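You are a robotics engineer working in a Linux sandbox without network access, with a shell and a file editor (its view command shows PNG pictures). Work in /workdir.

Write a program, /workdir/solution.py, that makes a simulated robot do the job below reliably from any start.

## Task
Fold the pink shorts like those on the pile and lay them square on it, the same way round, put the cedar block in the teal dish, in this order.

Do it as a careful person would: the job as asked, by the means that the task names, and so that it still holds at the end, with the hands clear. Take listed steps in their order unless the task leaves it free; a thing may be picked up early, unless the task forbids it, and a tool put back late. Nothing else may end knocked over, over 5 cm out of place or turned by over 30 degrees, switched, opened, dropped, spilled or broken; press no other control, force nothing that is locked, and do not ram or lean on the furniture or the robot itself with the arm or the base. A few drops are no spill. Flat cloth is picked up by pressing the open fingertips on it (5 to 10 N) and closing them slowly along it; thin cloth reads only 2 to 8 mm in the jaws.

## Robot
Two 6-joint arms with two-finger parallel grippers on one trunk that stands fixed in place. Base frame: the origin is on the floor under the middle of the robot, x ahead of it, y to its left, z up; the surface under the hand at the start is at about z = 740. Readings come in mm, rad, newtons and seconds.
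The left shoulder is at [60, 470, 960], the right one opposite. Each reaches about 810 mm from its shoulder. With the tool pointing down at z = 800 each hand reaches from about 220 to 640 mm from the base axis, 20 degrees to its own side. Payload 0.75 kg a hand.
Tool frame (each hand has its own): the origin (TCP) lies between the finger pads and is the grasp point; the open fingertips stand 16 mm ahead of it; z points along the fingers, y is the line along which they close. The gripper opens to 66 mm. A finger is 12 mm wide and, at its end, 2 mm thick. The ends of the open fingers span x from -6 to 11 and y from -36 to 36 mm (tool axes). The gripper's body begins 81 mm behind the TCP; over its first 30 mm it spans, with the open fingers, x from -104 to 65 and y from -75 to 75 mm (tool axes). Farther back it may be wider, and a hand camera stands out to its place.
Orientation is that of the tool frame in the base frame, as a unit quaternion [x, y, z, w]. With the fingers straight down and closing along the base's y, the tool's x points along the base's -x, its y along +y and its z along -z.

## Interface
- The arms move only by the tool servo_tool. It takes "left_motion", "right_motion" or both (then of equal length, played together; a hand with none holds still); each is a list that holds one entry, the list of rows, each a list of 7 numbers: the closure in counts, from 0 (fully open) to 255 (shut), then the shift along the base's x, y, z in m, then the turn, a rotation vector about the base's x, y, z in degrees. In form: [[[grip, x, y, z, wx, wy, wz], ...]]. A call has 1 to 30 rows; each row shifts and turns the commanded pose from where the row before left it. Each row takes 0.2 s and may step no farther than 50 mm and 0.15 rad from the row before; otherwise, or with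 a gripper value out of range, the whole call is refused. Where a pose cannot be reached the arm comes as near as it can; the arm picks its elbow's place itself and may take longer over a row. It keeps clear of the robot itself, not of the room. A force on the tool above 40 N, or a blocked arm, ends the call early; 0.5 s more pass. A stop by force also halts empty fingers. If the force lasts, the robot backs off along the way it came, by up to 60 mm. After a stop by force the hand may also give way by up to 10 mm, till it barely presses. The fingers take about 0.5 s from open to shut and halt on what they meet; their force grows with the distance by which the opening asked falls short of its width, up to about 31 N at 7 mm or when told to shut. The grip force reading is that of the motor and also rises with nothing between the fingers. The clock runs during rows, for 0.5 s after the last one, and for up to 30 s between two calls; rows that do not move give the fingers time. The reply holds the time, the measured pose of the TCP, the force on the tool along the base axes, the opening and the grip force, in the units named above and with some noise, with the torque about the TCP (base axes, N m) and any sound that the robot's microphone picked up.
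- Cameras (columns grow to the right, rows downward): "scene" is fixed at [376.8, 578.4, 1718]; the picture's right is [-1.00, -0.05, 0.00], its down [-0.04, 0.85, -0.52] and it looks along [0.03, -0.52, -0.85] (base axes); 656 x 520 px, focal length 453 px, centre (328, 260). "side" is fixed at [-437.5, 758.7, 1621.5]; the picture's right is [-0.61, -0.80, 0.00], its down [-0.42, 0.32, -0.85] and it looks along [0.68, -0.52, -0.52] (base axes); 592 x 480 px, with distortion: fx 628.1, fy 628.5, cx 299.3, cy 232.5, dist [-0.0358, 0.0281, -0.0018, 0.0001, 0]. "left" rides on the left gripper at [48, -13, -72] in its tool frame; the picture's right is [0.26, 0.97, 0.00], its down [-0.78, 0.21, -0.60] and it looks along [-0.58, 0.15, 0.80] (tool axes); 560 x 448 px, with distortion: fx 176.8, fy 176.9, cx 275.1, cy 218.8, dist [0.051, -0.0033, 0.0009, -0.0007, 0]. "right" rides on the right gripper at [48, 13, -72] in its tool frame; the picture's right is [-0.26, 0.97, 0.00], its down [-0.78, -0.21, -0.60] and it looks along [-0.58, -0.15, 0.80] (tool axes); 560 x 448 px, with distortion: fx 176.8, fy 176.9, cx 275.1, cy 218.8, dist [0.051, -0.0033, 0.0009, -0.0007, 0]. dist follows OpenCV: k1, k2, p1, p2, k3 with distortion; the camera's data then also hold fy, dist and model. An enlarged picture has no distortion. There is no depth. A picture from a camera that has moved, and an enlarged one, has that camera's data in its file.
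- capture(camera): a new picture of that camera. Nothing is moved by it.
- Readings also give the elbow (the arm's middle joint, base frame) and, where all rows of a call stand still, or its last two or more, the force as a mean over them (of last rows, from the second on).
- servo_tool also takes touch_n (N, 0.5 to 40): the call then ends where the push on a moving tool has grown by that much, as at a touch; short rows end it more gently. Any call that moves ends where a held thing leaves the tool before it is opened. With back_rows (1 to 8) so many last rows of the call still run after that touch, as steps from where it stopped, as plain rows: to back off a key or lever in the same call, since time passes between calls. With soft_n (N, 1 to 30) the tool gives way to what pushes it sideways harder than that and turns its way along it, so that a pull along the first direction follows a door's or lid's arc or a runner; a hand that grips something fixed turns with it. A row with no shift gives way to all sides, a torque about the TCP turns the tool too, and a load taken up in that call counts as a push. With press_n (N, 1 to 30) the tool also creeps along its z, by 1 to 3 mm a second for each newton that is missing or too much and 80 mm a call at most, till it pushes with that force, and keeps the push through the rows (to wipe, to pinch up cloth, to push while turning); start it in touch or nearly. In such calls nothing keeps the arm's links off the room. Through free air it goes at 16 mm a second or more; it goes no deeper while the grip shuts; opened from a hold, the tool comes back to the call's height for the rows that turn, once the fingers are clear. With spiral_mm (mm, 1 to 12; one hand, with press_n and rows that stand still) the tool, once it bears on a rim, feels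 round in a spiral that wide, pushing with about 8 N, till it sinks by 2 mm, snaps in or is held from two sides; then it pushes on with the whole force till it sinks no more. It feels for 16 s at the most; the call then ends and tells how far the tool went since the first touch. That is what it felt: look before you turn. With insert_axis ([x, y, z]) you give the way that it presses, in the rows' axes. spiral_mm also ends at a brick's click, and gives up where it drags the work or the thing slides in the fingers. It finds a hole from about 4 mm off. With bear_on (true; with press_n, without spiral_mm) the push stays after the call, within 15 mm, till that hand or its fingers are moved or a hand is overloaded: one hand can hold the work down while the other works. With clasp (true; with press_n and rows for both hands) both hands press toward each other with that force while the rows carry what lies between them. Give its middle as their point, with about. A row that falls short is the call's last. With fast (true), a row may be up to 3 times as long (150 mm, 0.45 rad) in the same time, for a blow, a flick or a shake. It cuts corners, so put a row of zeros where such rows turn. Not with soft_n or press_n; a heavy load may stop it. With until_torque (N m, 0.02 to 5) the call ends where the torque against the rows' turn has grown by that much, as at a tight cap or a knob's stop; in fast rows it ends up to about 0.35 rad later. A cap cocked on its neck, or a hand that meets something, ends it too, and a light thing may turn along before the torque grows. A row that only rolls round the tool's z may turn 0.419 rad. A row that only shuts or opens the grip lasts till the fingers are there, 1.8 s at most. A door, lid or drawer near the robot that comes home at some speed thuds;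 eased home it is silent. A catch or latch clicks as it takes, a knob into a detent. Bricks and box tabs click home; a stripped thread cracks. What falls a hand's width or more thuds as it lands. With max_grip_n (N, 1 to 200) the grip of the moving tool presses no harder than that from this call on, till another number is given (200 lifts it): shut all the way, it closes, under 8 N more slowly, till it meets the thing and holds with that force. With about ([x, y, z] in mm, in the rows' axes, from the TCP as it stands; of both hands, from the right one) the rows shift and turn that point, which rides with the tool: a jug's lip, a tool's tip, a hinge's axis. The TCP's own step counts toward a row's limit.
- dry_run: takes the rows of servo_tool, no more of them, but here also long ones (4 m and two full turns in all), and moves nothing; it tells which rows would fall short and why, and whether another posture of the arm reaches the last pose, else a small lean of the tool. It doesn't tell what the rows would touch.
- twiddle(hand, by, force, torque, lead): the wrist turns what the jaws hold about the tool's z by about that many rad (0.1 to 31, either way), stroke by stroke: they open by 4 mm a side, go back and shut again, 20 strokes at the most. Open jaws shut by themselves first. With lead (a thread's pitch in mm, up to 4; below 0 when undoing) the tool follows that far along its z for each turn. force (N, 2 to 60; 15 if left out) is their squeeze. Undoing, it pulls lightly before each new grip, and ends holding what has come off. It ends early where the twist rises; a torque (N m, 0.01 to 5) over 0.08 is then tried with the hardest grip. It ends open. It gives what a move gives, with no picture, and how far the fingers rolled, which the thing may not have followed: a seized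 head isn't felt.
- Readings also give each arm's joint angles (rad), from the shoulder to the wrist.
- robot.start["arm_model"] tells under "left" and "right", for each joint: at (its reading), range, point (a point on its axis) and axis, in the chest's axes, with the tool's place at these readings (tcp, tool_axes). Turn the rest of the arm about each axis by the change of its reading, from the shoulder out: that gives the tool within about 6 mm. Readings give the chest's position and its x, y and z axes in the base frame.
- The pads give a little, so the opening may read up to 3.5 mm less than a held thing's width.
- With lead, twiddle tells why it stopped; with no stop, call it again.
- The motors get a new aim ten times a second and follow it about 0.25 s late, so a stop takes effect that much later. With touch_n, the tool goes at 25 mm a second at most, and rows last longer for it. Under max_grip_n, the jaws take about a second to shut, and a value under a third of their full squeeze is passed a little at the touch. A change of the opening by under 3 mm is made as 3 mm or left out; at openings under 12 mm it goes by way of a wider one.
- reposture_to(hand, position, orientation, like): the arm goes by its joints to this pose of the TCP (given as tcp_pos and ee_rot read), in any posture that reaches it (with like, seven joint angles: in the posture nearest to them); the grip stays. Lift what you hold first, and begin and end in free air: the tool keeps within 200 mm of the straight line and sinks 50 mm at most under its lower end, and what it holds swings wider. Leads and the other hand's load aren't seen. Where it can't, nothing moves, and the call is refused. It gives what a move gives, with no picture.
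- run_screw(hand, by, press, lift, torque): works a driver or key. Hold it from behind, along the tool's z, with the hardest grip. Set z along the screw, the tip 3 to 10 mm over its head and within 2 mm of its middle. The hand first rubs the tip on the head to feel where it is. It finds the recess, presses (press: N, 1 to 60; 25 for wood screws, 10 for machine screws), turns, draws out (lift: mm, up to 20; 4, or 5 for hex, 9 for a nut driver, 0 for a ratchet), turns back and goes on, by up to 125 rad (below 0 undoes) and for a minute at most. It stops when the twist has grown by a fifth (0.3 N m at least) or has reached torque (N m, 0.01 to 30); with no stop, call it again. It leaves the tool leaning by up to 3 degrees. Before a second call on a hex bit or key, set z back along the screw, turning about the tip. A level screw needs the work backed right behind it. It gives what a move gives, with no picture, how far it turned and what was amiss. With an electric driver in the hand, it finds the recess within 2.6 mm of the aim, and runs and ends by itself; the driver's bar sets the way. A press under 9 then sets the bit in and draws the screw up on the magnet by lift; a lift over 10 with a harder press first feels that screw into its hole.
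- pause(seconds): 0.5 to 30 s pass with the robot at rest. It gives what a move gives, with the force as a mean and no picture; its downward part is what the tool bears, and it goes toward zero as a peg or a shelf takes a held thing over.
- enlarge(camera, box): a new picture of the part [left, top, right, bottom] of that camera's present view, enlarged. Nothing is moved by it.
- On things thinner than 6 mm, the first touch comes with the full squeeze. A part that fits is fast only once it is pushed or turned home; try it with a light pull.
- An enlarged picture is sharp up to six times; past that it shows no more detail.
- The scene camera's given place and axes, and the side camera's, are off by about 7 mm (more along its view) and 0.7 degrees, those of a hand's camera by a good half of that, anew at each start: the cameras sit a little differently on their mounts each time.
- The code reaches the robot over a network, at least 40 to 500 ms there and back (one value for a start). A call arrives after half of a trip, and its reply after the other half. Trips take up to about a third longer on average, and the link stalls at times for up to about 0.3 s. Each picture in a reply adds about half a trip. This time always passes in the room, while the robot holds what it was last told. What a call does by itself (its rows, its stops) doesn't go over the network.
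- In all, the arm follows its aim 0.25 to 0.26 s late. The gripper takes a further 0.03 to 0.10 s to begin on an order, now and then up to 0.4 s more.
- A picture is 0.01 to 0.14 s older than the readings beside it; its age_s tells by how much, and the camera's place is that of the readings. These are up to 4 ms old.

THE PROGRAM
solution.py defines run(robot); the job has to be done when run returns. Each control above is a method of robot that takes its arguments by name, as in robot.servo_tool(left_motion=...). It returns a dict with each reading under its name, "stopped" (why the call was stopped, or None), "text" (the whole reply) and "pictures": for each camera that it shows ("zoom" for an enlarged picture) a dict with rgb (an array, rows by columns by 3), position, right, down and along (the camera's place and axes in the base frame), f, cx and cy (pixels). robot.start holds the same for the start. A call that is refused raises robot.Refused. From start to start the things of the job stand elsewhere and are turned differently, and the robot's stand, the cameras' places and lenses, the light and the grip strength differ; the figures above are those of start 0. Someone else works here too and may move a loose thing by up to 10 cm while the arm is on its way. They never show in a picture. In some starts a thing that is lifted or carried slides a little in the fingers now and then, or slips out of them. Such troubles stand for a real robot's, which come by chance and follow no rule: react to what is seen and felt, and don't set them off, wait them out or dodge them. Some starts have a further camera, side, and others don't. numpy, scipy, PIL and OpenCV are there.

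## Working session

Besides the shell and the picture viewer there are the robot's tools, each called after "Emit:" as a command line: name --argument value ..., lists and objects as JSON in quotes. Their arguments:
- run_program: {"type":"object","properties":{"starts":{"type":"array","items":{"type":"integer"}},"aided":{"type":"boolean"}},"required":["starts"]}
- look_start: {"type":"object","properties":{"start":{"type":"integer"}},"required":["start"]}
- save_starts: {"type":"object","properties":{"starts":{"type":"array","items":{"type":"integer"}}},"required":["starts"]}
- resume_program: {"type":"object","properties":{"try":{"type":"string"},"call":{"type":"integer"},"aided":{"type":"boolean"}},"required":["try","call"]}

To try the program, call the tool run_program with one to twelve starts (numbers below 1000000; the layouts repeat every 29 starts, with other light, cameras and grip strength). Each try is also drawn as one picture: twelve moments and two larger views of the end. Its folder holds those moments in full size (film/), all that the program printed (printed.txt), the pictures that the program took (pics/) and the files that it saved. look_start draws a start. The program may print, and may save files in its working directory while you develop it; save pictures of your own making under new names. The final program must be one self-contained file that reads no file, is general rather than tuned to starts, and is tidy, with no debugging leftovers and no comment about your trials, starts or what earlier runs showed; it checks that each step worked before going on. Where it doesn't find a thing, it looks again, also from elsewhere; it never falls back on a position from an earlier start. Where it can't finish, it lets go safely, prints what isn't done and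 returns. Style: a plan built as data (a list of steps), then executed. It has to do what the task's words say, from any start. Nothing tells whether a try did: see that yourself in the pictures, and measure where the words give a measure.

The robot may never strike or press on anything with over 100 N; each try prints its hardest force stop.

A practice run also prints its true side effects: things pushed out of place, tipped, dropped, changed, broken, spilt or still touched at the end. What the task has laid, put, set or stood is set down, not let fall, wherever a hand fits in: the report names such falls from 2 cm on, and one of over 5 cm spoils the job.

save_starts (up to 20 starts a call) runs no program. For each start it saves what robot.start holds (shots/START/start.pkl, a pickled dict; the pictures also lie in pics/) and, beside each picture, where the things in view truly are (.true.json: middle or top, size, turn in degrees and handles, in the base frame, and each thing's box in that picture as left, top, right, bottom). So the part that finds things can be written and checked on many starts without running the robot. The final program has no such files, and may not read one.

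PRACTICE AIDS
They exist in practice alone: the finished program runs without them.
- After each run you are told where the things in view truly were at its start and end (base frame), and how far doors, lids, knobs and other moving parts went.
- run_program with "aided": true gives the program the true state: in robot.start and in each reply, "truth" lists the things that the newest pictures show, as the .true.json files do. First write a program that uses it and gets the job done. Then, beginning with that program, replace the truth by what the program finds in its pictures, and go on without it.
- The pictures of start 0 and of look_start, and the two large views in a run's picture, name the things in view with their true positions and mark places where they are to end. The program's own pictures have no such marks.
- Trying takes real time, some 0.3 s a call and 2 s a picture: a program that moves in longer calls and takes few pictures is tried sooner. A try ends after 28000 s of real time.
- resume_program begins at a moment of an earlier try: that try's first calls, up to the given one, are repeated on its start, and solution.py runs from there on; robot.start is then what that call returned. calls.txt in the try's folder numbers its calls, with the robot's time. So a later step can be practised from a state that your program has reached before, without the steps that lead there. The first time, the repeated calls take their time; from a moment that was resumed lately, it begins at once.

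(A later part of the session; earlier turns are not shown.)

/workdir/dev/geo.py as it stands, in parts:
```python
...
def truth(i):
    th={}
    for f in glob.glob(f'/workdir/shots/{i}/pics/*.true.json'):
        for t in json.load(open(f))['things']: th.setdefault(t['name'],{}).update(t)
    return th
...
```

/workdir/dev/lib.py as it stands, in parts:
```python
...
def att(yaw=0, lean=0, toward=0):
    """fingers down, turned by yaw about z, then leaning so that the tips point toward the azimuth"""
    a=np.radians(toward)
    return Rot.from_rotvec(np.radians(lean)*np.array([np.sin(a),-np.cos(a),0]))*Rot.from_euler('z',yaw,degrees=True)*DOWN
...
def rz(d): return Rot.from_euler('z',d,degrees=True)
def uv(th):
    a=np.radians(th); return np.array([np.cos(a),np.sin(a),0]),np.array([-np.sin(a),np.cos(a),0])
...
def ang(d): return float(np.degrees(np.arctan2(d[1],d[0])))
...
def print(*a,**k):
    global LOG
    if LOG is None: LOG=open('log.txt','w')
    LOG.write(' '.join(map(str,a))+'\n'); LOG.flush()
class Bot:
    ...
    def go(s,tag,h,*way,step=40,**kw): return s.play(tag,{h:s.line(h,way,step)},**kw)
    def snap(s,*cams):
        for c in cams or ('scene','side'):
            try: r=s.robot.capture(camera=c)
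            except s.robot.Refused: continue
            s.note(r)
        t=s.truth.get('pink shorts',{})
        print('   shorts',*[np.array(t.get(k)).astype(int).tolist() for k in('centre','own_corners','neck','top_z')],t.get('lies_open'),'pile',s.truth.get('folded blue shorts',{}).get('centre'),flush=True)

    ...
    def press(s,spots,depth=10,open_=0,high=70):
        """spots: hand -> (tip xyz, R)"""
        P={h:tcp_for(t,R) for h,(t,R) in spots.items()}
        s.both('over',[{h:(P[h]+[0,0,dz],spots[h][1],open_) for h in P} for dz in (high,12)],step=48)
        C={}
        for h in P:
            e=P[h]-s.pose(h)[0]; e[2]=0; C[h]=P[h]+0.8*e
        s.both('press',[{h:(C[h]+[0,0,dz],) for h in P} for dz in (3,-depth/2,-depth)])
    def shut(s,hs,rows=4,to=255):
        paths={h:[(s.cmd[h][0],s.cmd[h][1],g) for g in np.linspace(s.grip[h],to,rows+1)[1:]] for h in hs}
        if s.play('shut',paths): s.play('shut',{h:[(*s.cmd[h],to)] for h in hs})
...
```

View /workdir/dev/v.png

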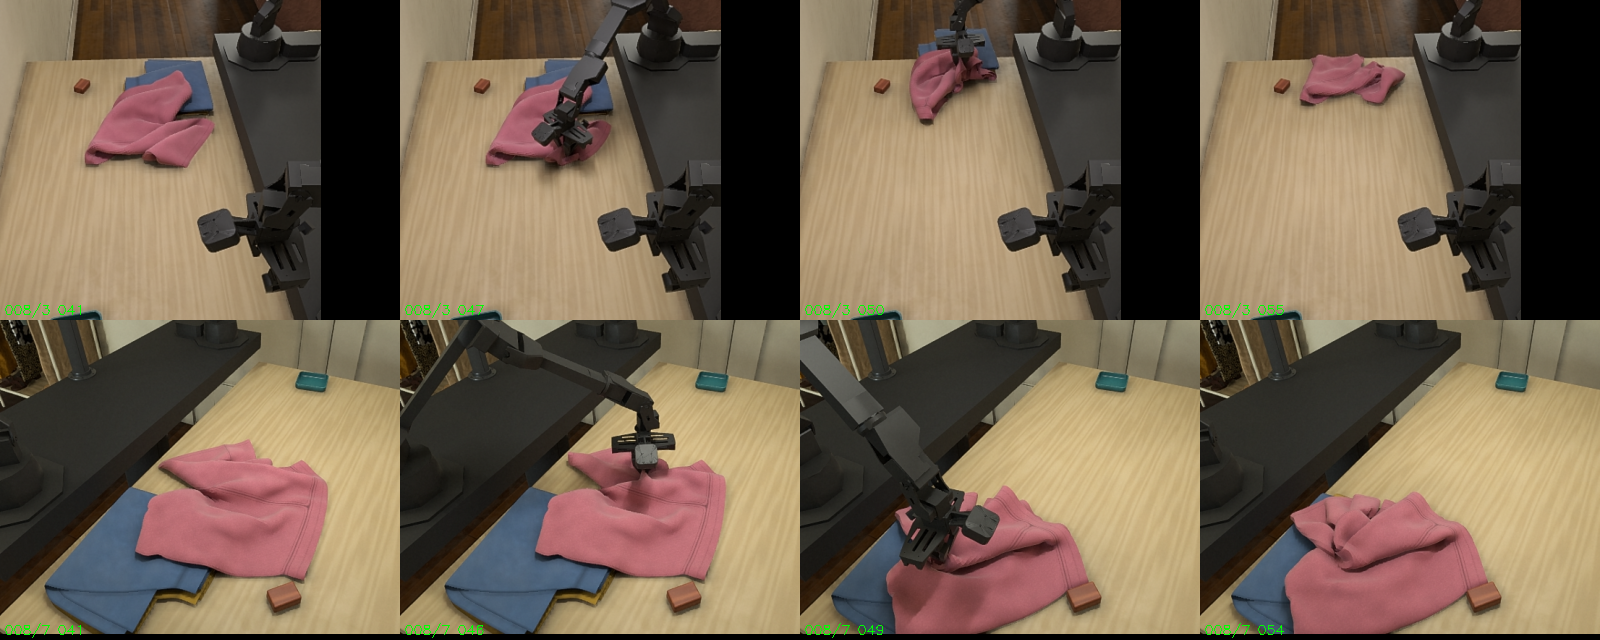

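```bash
cd /workdir; cat dev/lib.py; echo ------; cat dev/exp008.py
```

```text
import numpy as np, time, os, sys, pickle
from scipy.spatial.transform import Rotation as Rot, Slerp
DOWN=Rot.from_quat([0,1,0,0])
SH={'left':np.array([60,470,960.]),'right':np.array([60,-470,960.])}
def att(yaw=0, lean=0, toward=0):
    """fingers down, turned by yaw about z, then leaning so that the tips point toward the azimuth"""
    a=np.radians(toward)
    return Rot.from_rotvec(np.radians(lean)*np.array([np.sin(a),-np.cos(a),0]))*Rot.from_euler('z',yaw,degrees=True)*DOWN
def margin(h,p,R):
    z=R.as_matrix()[:,2]; w=np.asarray(p,float)-199.7*z-SH[h]
    r=np.hypot(w[0],w[1]); d=np.linalg.norm(w)
    if d>=605: return 585-d
    al=np.arctan2(r,w[2])-np.arccos((305.8**2+d*d-300**2)/(2*305.8*d))
    el=305.8*np.array([np.sin(al)*w[0]/r,np.sin(al)*w[1]/r,np.cos(al)])
    bend=np.arccos(np.clip((w-el)@z/300,-1,1))
    return min(585-d,(1.40-al)*300,(2.05-bend)*200)
def reach(h,p,R0,m=3):
    """R0, leant outward from the shoulder by as little as it takes to reach p"""
    d=np.asarray(p)-SH[h]; a=np.arctan2(d[1],d[0]); ax=np.array([np.sin(a),-np.cos(a),0]); best=None
    for l in range(0,70):
        R=Rot.from_rotvec(np.radians(l)*ax)*R0; g=margin(h,p,R)
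        if g>=m: return R
        if best is None or g>best[0]: best=(g,R)
    return best[1]
def rz(d): return Rot.from_euler('z',d,degrees=True)
def uv(th):
    a=np.radians(th); return np.array([np.cos(a),np.sin(a),0]),np.array([-np.sin(a),np.cos(a),0])
def cnt(w): return 255*(1-w/66)
def ang(d): return float(np.degrees(np.arctan2(d[1],d[0])))
def lean_for(h,p,yaw,toward=None,m=5):
    if toward is None:
        d=np.asarray(p)-SH[h]; toward=np.degrees(np.arctan2(d[1],d[0]))
    best=None
    for l in range(0,66,1):
        R=att(yaw,l,toward); g=margin(h,p,R)
        if g>=m: return R
        if best is None or g>best[0]: best=(g,R)
    return best[1]
LOG=None
def print(*a,**k):
    global LOG
    if LOG is None: LOG=open('log.txt','w')
    LOG.write(' '.join(map(str,a))+'\n'); LOG.flush()
class Bot:
    def __init__(s,robot):
        s.robot=robot; s.r=robot.start; s.t0=time.time(); s.n=0
        s.cmd={h:s.pose(h) for h in SH}; s.grip={h:0 for h in SH}
        s.truth={}; s.note(s.r)
        s.start=int(os.getcwd().split('start')[-1].split('_')[0])
    def note(s,r):
        for t in r.get('truth') or []: s.truth.setdefault(t['name'],{}).update(t)
    def pose(s,h): return np.array(s.r[h+'_tcp_pos']),Rot.from_quat(s.r[h+'_ee_rot'])
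    def log(s,tag,hs):
        r=s.r
        for h in hs:
            print(f"{tag} {h[0]} t={r['t']} W={time.time()-s.t0:.0f} p={np.round(r[h+'_tcp_pos']).astype(int).tolist()} c={s.cmd[h][0].round().astype(int).tolist()} dR={np.degrees((s.pose(h)[1]*s.cmd[h][1].inv()).magnitude()):.1f} F={np.round(r[h+'_contact_force']).astype(int).tolist()} w={r[h+'_grip_width']} g={r[h+'_grasp_force']}", (r['stopped'] or '')[:90], ' | '.join(l[:150] for l in r['text'].split('\n') if ': [' not in l and not l.startswith(('t:','left_g','right_g','stopped','stops so'))), flush=True)
    def play(s,tag,paths,**kw):
        """paths: hand -> list of (p,R,grip), one per row"""
        n=max(len(v) for v in paths.values())
        paths={h:v+[v[-1]]*(n-len(v)) for h,v in paths.items()}
        for i in range(0,n,30):
            args={}
            for h,v in paths.items():
                p,R=s.cmd[h]; rows=[]
                for q,Q,g in v[i:i+30]:
                    rows.append([float(g),*((np.asarray(q)-p)/1000).tolist(),*np.degrees((Q*R.inv()).as_rotvec()).tolist()]); p,R=np.asarray(q,float),Q
                args[h+'_motion']=[rows]; s.cmd[h]=(p,R); s.grip[h]=g
            s.r=s.robot.servo_tool(**args,**kw)
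            for h in paths:
                if s.r['stopped'] or 'press_n' in kw or h+' hand out of reach' in s.r['text']: s.cmd[h]=s.pose(h)
            s.log(tag,paths)
            if s.r['stopped']: break
        return s.r['stopped']
    def line(s,h,way,step=40,turn=0.13):
        """way: list of (p,R,grip); None keeps"""
        p,R=s.cmd[h]; g=s.grip[h]; out=[]
        for w in way:
            q=p if w[0] is None else np.asarray(w[0],float); Q=R if len(w)<2 or w[1] is None else w[1]; k=g if len(w)<3 or w[2] is None else w[2]
            rv=(Q*R.inv()).as_rotvec()
            n=max(1,int(np.ceil(max(np.linalg.norm(q-p)/step,np.linalg.norm(rv)/turn))))
            for i in range(1,n+1): out.append((p+(q-p)*i/n,Rot.from_rotvec(rv*i/n)*R,g+(k-g)*i/n))
            p,R,g=q,Q,k
        return out
    def go(s,tag,h,*way,step=40,**kw): return s.play(tag,{h:s.line(h,way,step)},**kw)
    def snap(s,*cams):
        for c in cams or ('scene','side'):
            try: r=s.robot.capture(camera=c)
            except s.robot.Refused: continue
            s.note(r)
        t=s.truth.get('pink shorts',{})
        print('   shorts',*[np.array(t.get(k)).astype(int).tolist() for k in('centre','own_corners','neck','top_z')],t.get('lies_open'),'pile',s.truth.get('folded blue shorts',{}).get('centre'),flush=True)

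    def both(s,tag,way,step=40,**kw):
        """way: list of dicts hand -> (p,R,grip); the hands reach each together"""
        hs=set().union(*way); cur={h:(*s.cmd[h],s.grip[h]) for h in hs}; out={h:[] for h in hs}
        for w in way:
            nxt={}
            for h in hs:
                p,R,g=cur[h]; v=tuple(w.get(h,()))+(None,)*3
                q=p if v[0] is None else np.asarray(v[0],float)
                Q=R if v[1] is None else v[1]
                if isinstance(Q,(int,float)): Q=lean_for(h,q,Q)
                nxt[h]=(q,Q,g if v[2] is None else v[2])
                if margin(h,q,Q)<-8: print('   !! reach',tag,h,q.round(),round(margin(h,q,Q)))
            n=max(1,*[int(np.ceil(max(np.linalg.norm(nxt[h][0]-cur[h][0])/step,(nxt[h][1]*cur[h][1].inv()).magnitude()/0.14))) for h in hs])
            for h in hs:
                (p,R,g),(q,Q,k)=cur[h],nxt[h]; rv=(Q*R.inv()).as_rotvec()
                out[h]+=[(p+(q-p)*i/n,Rot.from_rotvec(rv*i/n)*R,g+(k-g)*i/n) for i in range(1,n+1)]
            cur=nxt
        return s.play(tag,out,**kw)
    def press(s,spots,depth=10,open_=0,high=70):
        """spots: hand -> (tip xyz, R)"""
        P={h:tcp_for(t,R) for h,(t,R) in spots.items()}
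        s.both('over',[{h:(P[h]+[0,0,dz],spots[h][1],open_) for h in P} for dz in (high,12)],step=48)
        C={}
        for h in P:
            e=P[h]-s.pose(h)[0]; e[2]=0; C[h]=P[h]+0.8*e
        s.both('press',[{h:(C[h]+[0,0,dz],) for h in P} for dz in (3,-depth/2,-depth)])
    def shut(s,hs,rows=4,to=255):
        paths={h:[(s.cmd[h][0],s.cmd[h][1],g) for g in np.linspace(s.grip[h],to,rows+1)[1:]] for h in hs}
        if s.play('shut',paths): s.play('shut',{h:[(*s.cmd[h],to)] for h in hs})
    def pinch(s,spots,depth=10,rows=4,open_=0,high=70):
        s.press(spots,depth,open_,high); s.shut(list(spots),rows)
    def release(s,hs,up=70,off=None,g=0):
        off=off or {}
        s.shut(hs,1,g)
        s.both('up',[{h:(s.cmd[h][0]+[0,0,up]+off.get(h,0),None,g) for h in hs}])
    def park(s,hs=('left','right')):
        s.both('park',[{h:([220,720*(1 if h=='left' else -1),1080],att(45 if h=='left' else -45),0) for h in hs}],step=48)
def tcp_for(tip,R):
    m=R.as_matrix(); low=min(m[2,0]*11,m[2,0]*-6)
    return np.asarray(tip,float)-16*m[:,2]-[0,0,low]
def aim(h,tip,yaw0,spread=30,m=3,maxlean=45):
    """closing line level and near yaw0; least skew and lean that reach"""
    best=None
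    for dy in np.arange(-spread,spread+1,5):
        for l in range(-maxlean,maxlean+1,3):
            R=att(yaw0+dy,l,yaw0+dy); g=min(margin(h,tcp_for(tip,R)+[0,0,z],R) for z in(-10,60))
            c=abs(dy)+0.6*abs(l)+20*max(0,m-g)
            if best is None or c<best[0]: best=(c,R,g,dy,l)
    return best[1:]
------
import sys; sys.path.insert(0,'/workdir/dev')
from lib import *
L,Rr='left','right'
def P3(p,z): return np.array([p[0],p[1],z],float)
def run(robot):
    b=Bot(robot); T=b.truth['pink shorts']; xh=T['own_corners'][0][0]; yc=T['neck'][1]; S=b.start
    far=L if yc>0 else Rr; near=Rr if far==L else L; sg=1 if far==L else -1
    var=S in (33,7,8,10)
    un=55; xN=222; yN={90:72,40:40,-10:-35,-60:-60}[int(yc)]; d=np.array([xN-xh-un-5,yN-yc,0])
    b.press({L:([xh+un,yc+165,742],att(0)),Rr:([xh+un,yc-165,742],att(0))},depth=9)
    b.both('join',[{h:(b.cmd[h][0]+d,) for h in SH},{L:(b.cmd[L][0]+d+[0,-50,0],),Rr:(b.cmd[Rr][0]+d+[0,50,0],)}],step=12)
    b.both('up',[{h:(b.cmd[h][0]+[0,0,40],) for h in SH}]); b.snap('scene')
    T=b.truth['pink shorts']; H=np.array(T['own_corners'][:2]); N=np.array([xN,H[:,1].mean(),742]); Sn=P3(T['neck'],742); th=ang(Sn-N); u,v=uv(th)
    F=Sn-42*u
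    while aim(far,F,th,10)[1]<0: F-=4*u
    RF,_,dy,l=aim(far,F,th,10); RN=att(th); print('far',F,dy,l,'overhang',np.linalg.norm(Sn-F))
    b.both('sep',[{far:(F+[-70,sg*130,130],RF),near:(N+[0,-sg*40,90],RN)}])
    b.press({far:(F,RF),near:(N,RN)},high=50); b.snap(near,far); b.shut([near,far],3)
    pF,pN=b.pose(far)[0]+16*RF.as_matrix()[:,2],b.pose(near)[0]; D=np.linalg.norm((pF-pN)[:2])+(2 if var else 7)
    def w(n,f,z,tilt=0):
        t=ang(np.subtract(f,n)); u,v=uv(t); f=P3(f,z); n=f-D*u; Q=Rot.from_rotvec(np.radians(-tilt)*u)*rz(t-th); o={}
        for h,p,R in ((far,f,RF),(near,n,RN)):
            R=reach(h,p-16*(Q*R).as_matrix()[:,2],Q*R); o[h]=(p-16*R.as_matrix()[:,2],R)
        return o
    N,F=N[:2],F[:2]
    if far==Rr: A=([250,-255],[630,-290]); B=([250,-30],[622,-90])
    else: A=([270,-190],[590,20]); B=([240,55],[595,215])
    A=np.array(A,float); B=np.array(B,float); M=lambda t:A+(B-A)*t
    b.both('lift',[w(N,F,800),w(N+[15,0],F+[15,0],900),w(N+[25,0],F+[25,0],1040),w(*A,1050)],step=35); b.snap('scene')
    b.both('lay',[w(*A,1015),w(*M(.25),985),w(*M(.9),800),w(*B,755,0 if far==Rr else 15)],step=30); b.snap('scene')
    th1=ang(B[1]-B[0]); u,v=uv(th1)
    b.shut([L,Rr],1,cnt(36))
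    b.both('sweep',[{h:(b.cmd[h][0]+v*25+[0,0,8],reach(h,b.cmd[h][0]+v*25,b.cmd[h][1])) for h in SH},{h:(b.cmd[h][0]+v*15+[-25,0,110],reach(h,b.cmd[h][0]+v*15+[0,0,110],b.cmd[h][1])) for h in SH}])
    b.both('off',[{L:([300,420,1000],att(0),0),Rr:([300,-420,1000],att(0),0)}]); b.snap('scene')
    # cross fold
    T=b.truth['pink shorts']; Sn=P3(T['neck'],742); H=np.array(T['own_corners'][:2]).mean(0)
    th1=ang(Sn-H)-33.4; print('th1',th1,ang(B[1]-B[0])); th1=ang(B[1]-B[0]); u,v=uv(th1)
    K=Sn-270*u-42*v; C=Sn-270*u-238*v
    RK=att(th1-90,35,th1-90); RC=aim(Rr,C,th1-90,10)[0]
    b.both('sep',[{L:(K+[0,130,130],RK),Rr:(C+[-20,-110,130],RC)}])
    b.press({L:(K,RK),Rr:(C,RC)},high=50); b.shut([L,Rr],3); b.snap('scene')
    tip=lambda h:b.pose(h)[0]+16*b.pose(h)[1].as_matrix()[:,2]
    D2=np.linalg.norm((tip(L)-tip(Rr))[:2])+(3 if var else 8)
    def w2(k,z,t,tilt=0):
        u,v=uv(t); k=P3(k,z); Q=Rot.from_rotvec(np.radians(-tilt)*v)*rz(t-th1); o={}
        for h,p,R in ((L,k,RK),(Rr,k-D2*v,RC)):
            R=reach(h,p-16*(Q*R).as_matrix()[:,2],Q*R); o[h]=(p-16*R.as_matrix()[:,2],R)
        return o
    P=b.truth['folded blue shorts']; pt=P['yaw']+90; pu,pv=uv(pt); corner=np.array(P['centre'])-139*pu+158*pv
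    A=np.array([535,-75.]); B=np.array([262,-200.]); t2=ang(A-B)-(0 if var else 10); M=lambda t:A+(B-A)*t
    b.both('lift2',[w2(K,800,th1),w2(K,1040,th1),w2(A,1050,t2)],step=35); b.snap()
    b.both('lay2',[w2(A,1020,t2),w2(M(.2),985,t2),w2(M(.5),915,t2)],step=30); b.snap('scene')
    b.both('lay2',[w2(M(.92),815,t2),w2(B,792,t2,10)],step=30)
    b.shut([L,Rr],1,cnt(40))
    b.both('up',[{L:(b.cmd[L][0]+[-10,90,70],),Rr:(b.cmd[Rr][0]+[-10,0,100],)}])
    b.both('off',[{L:([300,420,1000],att(0),0),Rr:([250,-660,1000],att(0),0)}]); b.snap('scene')
    # drag
    T=b.truth['pink shorts']; Sn=P3(T['neck'],742); W=np.array(T['own_corners'][2:]).mean(0); t3=ang(Sn-W)-90; u,v=uv(t3); print('t3',t3)
    ug=115; G=Sn-ug*u-195*v; Gt=corner+(278-ug)*pu-195*pv
    on=(G-corner)@pv<-10; G[2]=785 if on else 755
    R=att(t3 if var else t3+90)
    b.press({Rr:(G,R)},high=50,depth=8); b.shut([Rr],3); b.snap('scene')
    p=b.cmd[Rr][0]; Gt[2]=810
    b.go('drag',Rr,(P3(p,812),),(Gt,rz(pt-t3)*R),step=15); b.snap('scene')
    b.go('down',Rr,(Gt-[0,0,18],)); b.shut([Rr],3,0); b.go('up',Rr,(Gt+[0,0,60],),([250,-660,1000],att(0),0)); b.snap()
```

```bash
cd /workdir; cat dev/geo.py; echo -----; cat dev/mv.py; echo -----; cat dev/lg.sh; ls dev runs; ls runs/008_start33 | head -20
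```

```text
import numpy as np, cv2, pickle, json, glob
def project(cam, P):
    P=np.asarray(P,float); d=P-np.asarray(cam['position'])
    x=d@np.asarray(cam['right']); y=d@np.asarray(cam['down']); z=d@np.asarray(cam['along'])
    z=np.where(z<1,np.nan,z)
    x=x/z; y=y/z
    if 'dist' in cam:
        k1,k2,p1,p2,k3=cam['dist']; r2=x*x+y*y
        r2=np.where(r2>5,np.nan,r2)
        g=1+k1*r2+k2*r2**2+k3*r2**3
        x,y=x*g+2*p1*x*y+p2*(r2+2*x*x), y*g+p1*(r2+2*y*y)+2*p2*x*y
    return np.stack([cam['f']*x+cam['cx'], cam.get('fy',cam['f'])*y+cam['cy']],-1)
def top(cam, z=742, x=(100,900), y=(-800,600), s=1.5):
    xs=np.arange(x[1],x[0],-s); ys=np.arange(y[1],y[0],-s)
    X,Y=np.meshgrid(xs,ys,indexing='ij')
    uv=np.nan_to_num(project(cam,np.stack([X,Y,np.full_like(X,z)],-1)),nan=-10).astype(np.float32)
    return cv2.remap(cam['rgb'],uv[...,0],uv[...,1],cv2.INTER_LINEAR)
def grid(im,x=(100,900), y=(-800,600), s=1.5, step=100):
    im=im.copy()
    for X in range(int(np.floor(x[0]/step))*step+step,x[1],step):
        r=int((x[1]-X)/s); im[r]=im[r]*0.6+100; cv2.putText(im,str(X),(0,r),0,0.4,(255,255,0),1)
    for Y in range(int(np.floor(y[0]/step))*step+step,y[1],step):
        c=int((y[1]-Y)/s); im[:,c]=im[:,c]*0.6+100; cv2.putText(im,str(Y),(c,12),0,0.4,(255,255,0),1)
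    return im
def load(path):
    c=json.load(open(path[:-4]+'.json')); c['rgb']=cv2.imread(path)[...,::-1].copy(); return c
def truth(i):
    th={}
    for f in glob.glob(f'/workdir/shots/{i}/pics/*.true.json'):
        for t in json.load(open(f))['things']: th.setdefault(t['name'],{}).update(t)
    return th
def start(i): return pickle.load(open(f'/workdir/shots/{i}/start.pkl','rb'))
-----
import sys,glob,cv2,numpy as np
sys.path.insert(0,'/workdir/dev')
from geo import *
# usage: mv.py cam cols width run[:i,j,k] ...   cam may be scene/side/left/right/top
cam,cols,W=sys.argv[1],int(sys.argv[2]),int(sys.argv[3]); ims=[]
for a in sys.argv[4:]:
    run,_,sel=a.partition(':'); c='scene' if cam=='top' else cam
    fs=sorted(glob.glob(f'/workdir/runs/{run}/pics/*_{c}.png'))
    if sel: fs=[fs[int(i)] for i in sel.split(',') if -len(fs)<=int(i)<len(fs)]
    for f in fs:
        p=load(f)
        if cam=='top': im=grid(top(p,746,(120,820),(-720,480),1.5),(120,820),(-720,480),1.5)
        else:
            im=p['rgb']
            if cam in('scene','side'):
                P=np.array([[x,y,z] for x in(170,720) for y in(-560,380) for z in(740,950)]); uv=project(p,P)
                lo=np.maximum(np.nanmin(uv,0),0).astype(int); hi=np.minimum(np.nanmax(uv,0),im.shape[1::-1]).astype(int)
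                im=im[lo[1]:hi[1],lo[0]:hi[0]]
        H=int(W*(0.585 if cam=='top' else 0.8)); s=min(W/im.shape[1],H/im.shape[0])
        im=cv2.resize(im,None,fx=s,fy=s,interpolation=cv2.INTER_AREA if s<1 else cv2.INTER_CUBIC); o=np.zeros((H,W,3),np.uint8); o[:im.shape[0],:im.shape[1]]=im[:H,:W]
        cv2.putText(o,run.split('_')[0]+'/'+run.split('start')[1]+' '+f.split('/')[-1][:3],(4,H-6),0,0.45,(0,255,0),1); ims.append(o)
while len(ims)%cols: ims.append(ims[0]*0)
cv2.imwrite('/workdir/dev/v.png',np.vstack([np.hstack(ims[i:i+cols]) for i in range(0,len(ims),cols)])[...,::-1])
-----
#!/bin/bash
# lg.sh run starts... : trouble lines of the logs
r=$1; shift
for s in "$@"; do echo == $s; grep -E "$PAT|!!|stopped|out of reach|Traceback" /workdir/runs/${r}_start$s/log.txt | sed -E 's/ t=[0-9.]+ W=[0-9]+//; s/dR=[0-9.]+ //; s/, approached as far as the arm can//' | cut -c1-${CUT:-190} | head -${N:-14}; done
dev:
__pycache__
exp008.py
geo.py
lg.sh
lib.py
m0.png
m1.png
m2.png
m3.png
mont.py
mv.py
tab.py
v.png
v1.png

runs:
003_start7
004_start3
004_start32
004_start33
004_start4
005_start1
005_start24
005_start28
005_start3
005_start33
005_start37
005_start7
005_start8
006_start10
006_start19
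006_start24
006_start28
006_start3
006_start33
006_start37
006_start7
006_start8
007_start10
007_start19
007_start28
007_start3
007_start33
007_start37
007_start7
007_start8
008_start10
008_start19
008_start28
008_start3
008_start33
008_start37
008_start7
008_start8
009_start3
calls.txt
film
film.png
log.txt
pics
printed.txt
solution.py
```

View /workdir/start0/pics/000_scene.png

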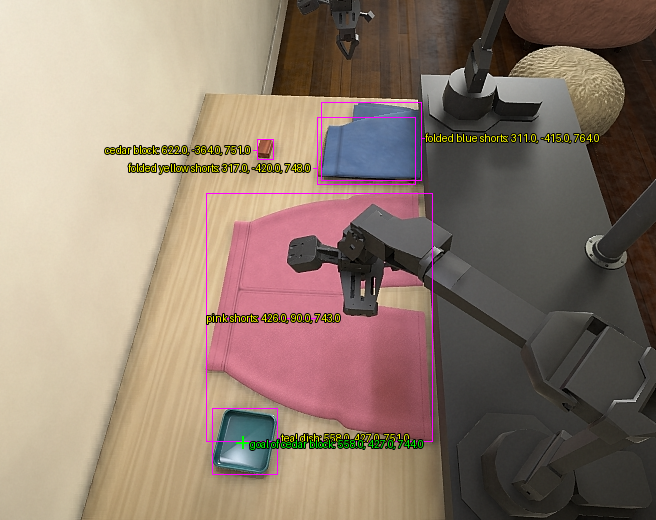

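```bash
cd /workdir; cat runs/007_start7/calls.txt | cut -c1-90 | tail -32; grep shorts runs/007_start7/log.txt; python3 dev/mv.py scene 3 420 007_start7; ls runs/007_start7/pics
```

```text
15 23.1 s servo_tool
16 24.9 s servo_tool
17 25.0 s capture
18 31.6 s servo_tool
19 31.8 s capture
20 35.1 s servo_tool
21 35.3 s capture
22 38.2 s servo_tool
23 38.4 s capture
24 38.7 s capture
25 42.9 s servo_tool
26 44.4 s servo_tool
27 45.7 s servo_tool
28 48.4 s servo_tool
29 48.5 s capture
30 48.8 s capture
31 51.4 s servo_tool
32 53.2 s servo_tool
33 54.5 s servo_tool
34 61.4 s servo_tool
35 61.5 s capture
36 64.5 s servo_tool
37 64.7 s capture
38 67.9 s servo_tool
39 68.1 s capture
40 68.4 s capture
41 72.2 s servo_tool
42 74.6 s servo_tool
43 75.9 s servo_tool
44 80.0 s servo_tool
45 80.3 s capture
46 80.6 s capture
   shorts [477, 42, 743] [[222, -210, 742], [223, 303, 742], [713, 240, 745], [712, -156, 749]] [718, 40, 743] 756 0.95 pile [367.0, -443.0, 764.0]
   shorts [478, 42, 742] [[222, -210, 742], [223, 304, 742], [713, 240, 745], [712, -156, 749]] [718, 40, 743] 756 0.95 pile [367.0, -443.0, 764.0]
   shorts [476, 46, 743] [[214, -185, 751], [222, 292, 754], [713, 239, 746], [705, -156, 750]] [718, 40, 743] 766 0.92 pile [367.0, -443.0, 764.0]
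   shorts [403, 40, 744] [[169, -192, 698], [169, 281, 701], [635, 236, 746], [633, -155, 753]] [653, 38, 742] 779 0.89 pile [367.0, -443.0, 764.0]
   shorts [404, 39, 744] [[171, -192, 697], [170, 281, 700], [635, 234, 746], [633, -155, 752]] [655, 36, 742] 780 0.89 pile [367.0, -443.0, 764.0]
   shorts [405, 36, 744] [[171, -192, 697], [170, 281, 708], [639, 218, 746], [633, -155, 752]] [654, 32, 751] 781 0.87 pile [367.0, -443.0, 764.0]
   shorts [417, 34, 941] [[189, -101, 821], [196, -61, 796], [610, 133, 866], [633, 87, 861]] [637, 139, 1033] 1070 0.14 pile [367.0, -443.0, 764.0]
   shorts [584, -37, 959] [[558, -293, 831], [518, -261, 808], [643, 160, 890], [683, 134, 887]] [650, 176, 1036] 1084 0.15 pile [367.0, -443.0, 764.0]
   shorts [399, -4, 746] [[486, -282, 748], [499, -260, 742], [493, 222, 744], [529, 199, 752]] [338, 249, 756] 771 0.5 pile [367.0, -443.0, 764.0]
   shorts [404, -13, 747] [[516, -257, 750], [525, -232, 742], [487, 205, 743], [525, 172, 753]] [337, 218, 762] 773 0.46 pile [367.0, -443.0, 764.0]
   shorts [399, -40, 938] [[510, -91, 840], [535, -60, 860], [449, -35, 770], [483, -1, 807]] [344, 50, 802] 1068 0.09 pile [367.0, -443.0, 764.0]
   shorts [506, -186, 953] [[473, -327, 872], [491, -189, 811], [433, -157, 784], [574, -261, 830]] [562, -155, 821] 1093 0.11 pile [367.0, -443.0, 764.0]
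   shorts [362, -239, 766] [[419, -360, 774], [474, -208, 750], [429, -214, 741], [520, -324, 768]] [498, -137, 769] 801 0.29 pile [366.0, -443.0, 764.0]
000_left.json
000_left.png
000_right.json
000_right.png
000_scene.json
000_scene.png
000_side.json
000_side.png
007_scene.json
007_scene.png
008_right.json
008_right.png
011_right.json
011_right.png
014_right.json
014_right.png
016_scene.json
016_scene.png
019_left.json
019_left.png
022_left.json
022_left.png
024_scene.json
024_scene.png
026_scene.json
026_scene.png
027_side.json
027_side.png
033_scene.json
033_scene.png
034_side.json
034_side.png
041_scene.json
041_scene.png
043_scene.json
043_scene.png
045_scene.json
045_scene.png
046_side.json
046_side.png
053_scene.json
053_scene.png
054_side.json
054_side.png
```

View /workdir/dev/v.png

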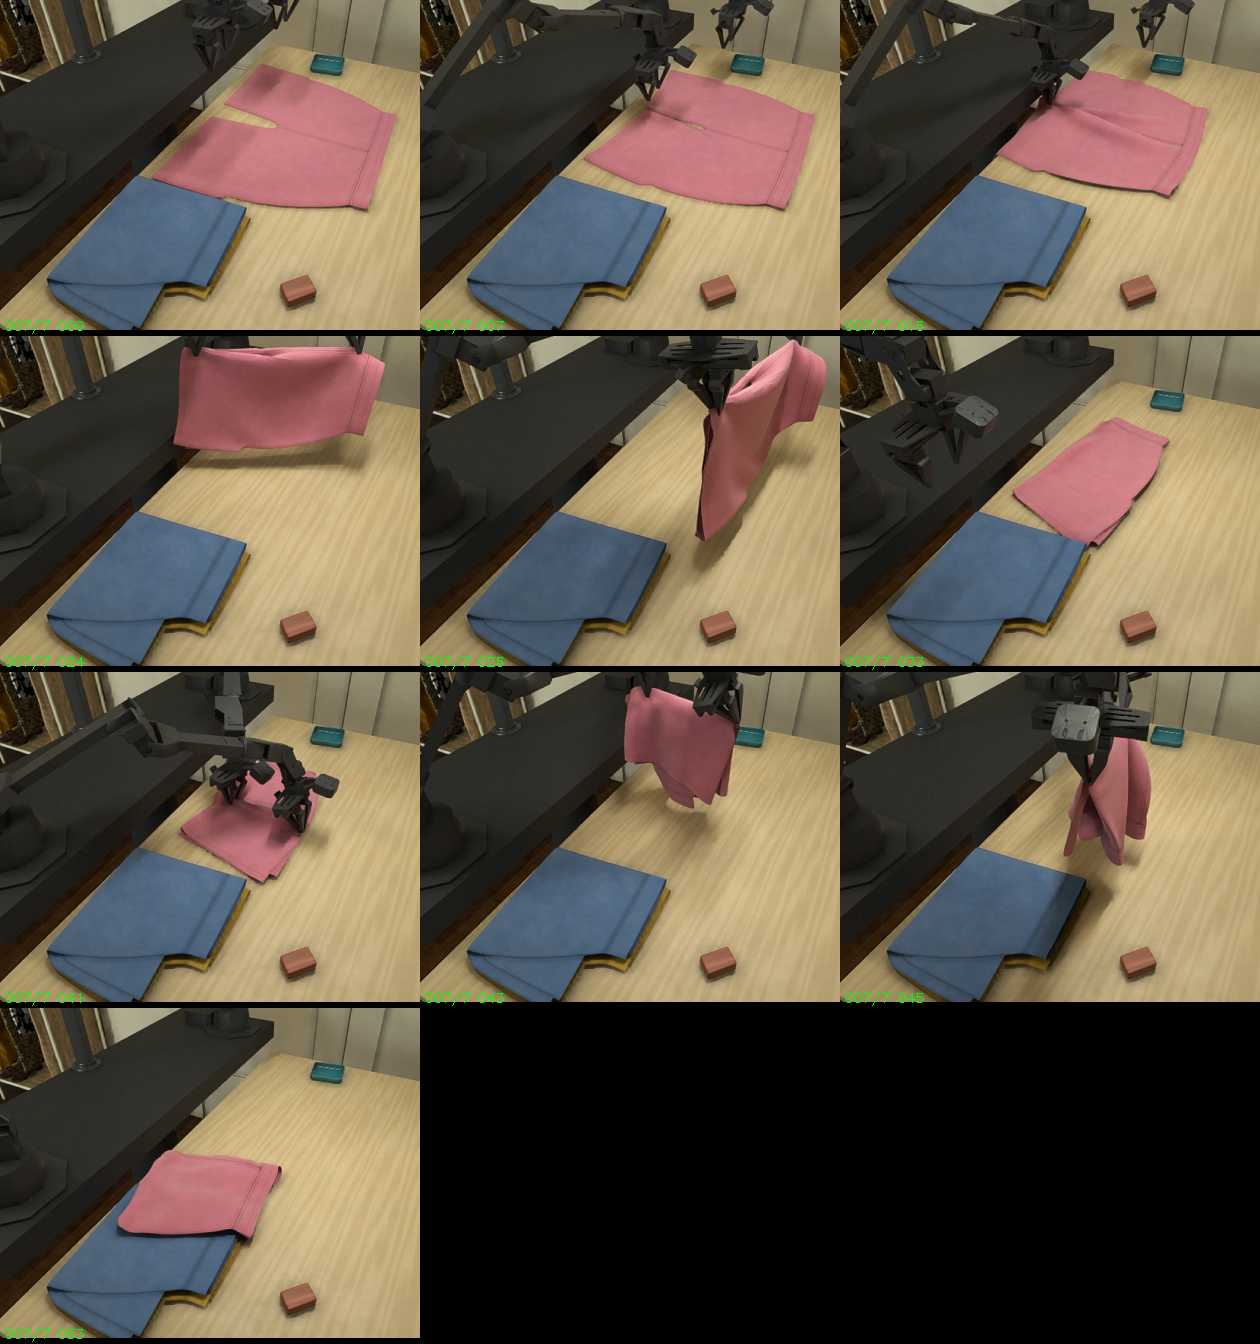

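```bash
cd /workdir; cat > solution.py <<'E'
import sys; sys.path.insert(0,'/workdir/dev')
from lib import *
L,Rr='left','right'
def P3(p,z): return np.array([p[0],p[1],z],float)
def run(robot):
    b=Bot(robot); b.snap('scene'); print(b.truth['folded blue shorts'],b.truth['folded yellow shorts'])
    P=b.truth['folded blue shorts']; pt=P['yaw']+90; pu,pv=uv(pt); corner=np.array(P['centre'])-139*pu+158*pv
    T=b.truth['pink shorts']; Sn=P3(T['neck'],742); W=np.array(T['own_corners'][2:]).mean(0); t3=ang(Sn-W)-90; u,v=uv(t3); print('t3',t3,pt,corner)
    ug=150; G=Sn-ug*u-215*v; Gt=corner+(278-ug)*pu-215*pv
    G[2]=785
    R=att(t3)
    b.press({Rr:(G,R)},high=50,depth=6); b.snap('scene','right'); b.shut([Rr],3); b.snap('scene')
    p=b.cmd[Rr][0]; Gt[2]=820
    b.go('drag',Rr,(P3(p,820),),((P3(p,820)+Gt)/2,rz((pt-t3)/2)*R),step=15); b.snap('scene')
    b.go('drag',Rr,(Gt,rz(pt-t3)*R),step=15); b.snap('scene')
    b.go('down',Rr,(Gt-[0,0,24],)); b.shut([Rr],3,0); b.go('up',Rr,(Gt+[0,0,60],),([250,-660,1000],att(0),0)); b.snap()
    print(b.truth['folded blue shorts'],b.truth['folded yellow shorts'])
E
```

```text
(no output)
```

Emit:
resume_program --try "007_start7" --call 46 --aided true

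```text
start 7: the program ran to its end; ended at 108 s after 16 calls; force stops 0; side effects: none; picture: runs/010_start7/film.png
truly, at the start (base frame, mm): pink shorts middle [476.0, 40.0, 743.0], its own corners (two of the hem, then the upper outer ends) [[238.0, -277.0, 746.0], [238.0, 357.0, 746.0], [718.0, 239.0, 746.0], [717.0, -155.0, 750.0]], the middle of its top edge [718.0, 40.0, 743.0], 100% lying open; cedar block middle [646.0, -395.0, 751.0], turned -134.0 degrees; teal dish top [451.0, 439.0, 744.0], turned -82.0 degrees; teal dish middle [451.0, 439.0, 751.0], turned -82.0 degrees; folded blue shorts middle [367.0, -443.0, 764.0], turned -84.0 degrees; folded yellow shorts middle [373.0, -448.0, 748.0], turned -87.0 degrees
truly, at the end (base frame, mm): pink shorts middle [350.0, -329.0, 783.0], its own corners (two of the hem, then the upper outer ends) [[435.0, -385.0, 774.0], [440.0, -226.0, 750.0], [402.0, -229.0, 741.0], [515.0, -360.0, 769.0]], the middle of its top edge [425.0, -264.0, 771.0], 28% lying open; cedar block middle [646.0, -395.0, 751.0], turned -134.0 degrees; teal dish top [451.0, 439.0, 744.0], turned -82.0 degrees; teal dish middle [451.0, 439.0, 751.0], turned -82.0 degrees; folded blue shorts middle [367.0, -444.0, 764.0], turned -84.0 degrees; folded yellow shorts middle [373.0, -448.0, 748.0], turned -87.0 degrees
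```

```bash
cd /workdir; cut -c1-260 runs/010_start7/log.txt; python3 dev/mv.py scene 3 420 010_start7
```

```text
   shorts [362, -239, 766] [[419, -360, 774], [474, -208, 750], [429, -214, 741], [520, -324, 768]] [498, -137, 769] 801 0.29 pile [366.0, -443.0, 764.0]
{'name': 'folded blue shorts', 'centre': [366.0, -443.0, 764.0], 'size': [317.0, 278.0, 16.0], 'yaw': -84.0, 'tilt': 0, 'foot_top_z': [756.0, 772.0]} {'name': 'folded yellow shorts', 'centre': [373.0, -448.0, 748.0], 'size': [317.0, 278.0, 16.0], 'yaw': -87.0,
t3 -10.094622737469408 6.0 [ 211.24595935 -300.39499693  764.        ]
over r t=83.7 W=5 p=[318, -328, 819] c=[313, -322, 813] dR=0.9 F=[1, 0, 4] w=64.0 g=0.1  
press r t=85.0 W=12 p=[313, -322, 800] c=[308, -318, 795] dR=0.9 F=[2, 1, 5] w=64.0 g=0.0  
   shorts [362, -239, 766] [[419, -360, 774], [475, -208, 750], [429, -214, 741], [521, -324, 768]] [498, -137, 769] 800 0.29 pile [366.0, -443.0, 764.0]
shut r t=97.0 W=89 p=[311, -322, 798] c=[308, -318, 795] dR=0.9 F=[2, 2, 2] w=2.7 g=5.3  
   shorts [362, -241, 766] [[418, -361, 774], [474, -209, 750], [429, -214, 741], [520, -324, 776]] [496, -145, 770] 803 0.28 pile [366.0, -443.0, 764.0]
drag r t=100.1 W=112 p=[334, -412, 820] c=[335, -409, 820] dR=1.2 F=[6, 4, -5] w=2.7 g=6.4  
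   shorts [360, -267, 775] [[419, -361, 774], [466, -212, 748], [426, -214, 741], [521, -333, 764]] [462, -200, 767] 821 0.27 pile [367.0, -443.0, 764.0]
drag r t=102.4 W=129 p=[359, -501, 821] c=[361, -501, 820] dR=0.5 F=[-9, 4, 2] w=2.7 g=5.5  
   shorts [351, -331, 785] [[434, -384, 773], [441, -226, 751], [402, -229, 741], [512, -363, 772]] [425, -264, 772] 831 0.28 pile [367.0, -444.0, 764.0]
down r t=103.6 W=138 p=[364, -502, 803] c=[361, -501, 796] dR=0.6 F=[3, 2, 5] w=2.7 g=6.0  
shut r t=105.1 W=151 p=[363, -505, 801] c=[361, -501, 796] dR=0.5 F=[-2, 0, 1] w=65.7 g=0.1  
up r t=107.6 W=163 p=[248, -662, 995] c=[250, -660, 1000] dR=0.7 F=[0, 0, -6] w=65.7 g=0.0  
   shorts [350, -329, 783] [[435, -385, 774], [440, -226, 750], [402, -229, 741], [515, -360, 769]] [425, -264, 771] 829 0.28 pile [367.0, -444.0, 764.0]
{'name': 'folded blue shorts', 'centre': [367.0, -444.0, 764.0], 'size': [317.0, 278.0, 16.0], 'yaw': -84.0, 'tilt': 0, 'foot_top_z': [756.0, 772.0]} {'name': 'folded yellow shorts', 'centre': [373.0, -448.0, 748.0], 'size': [317.0, 278.0, 16.0], 'yaw': -87.0,
```

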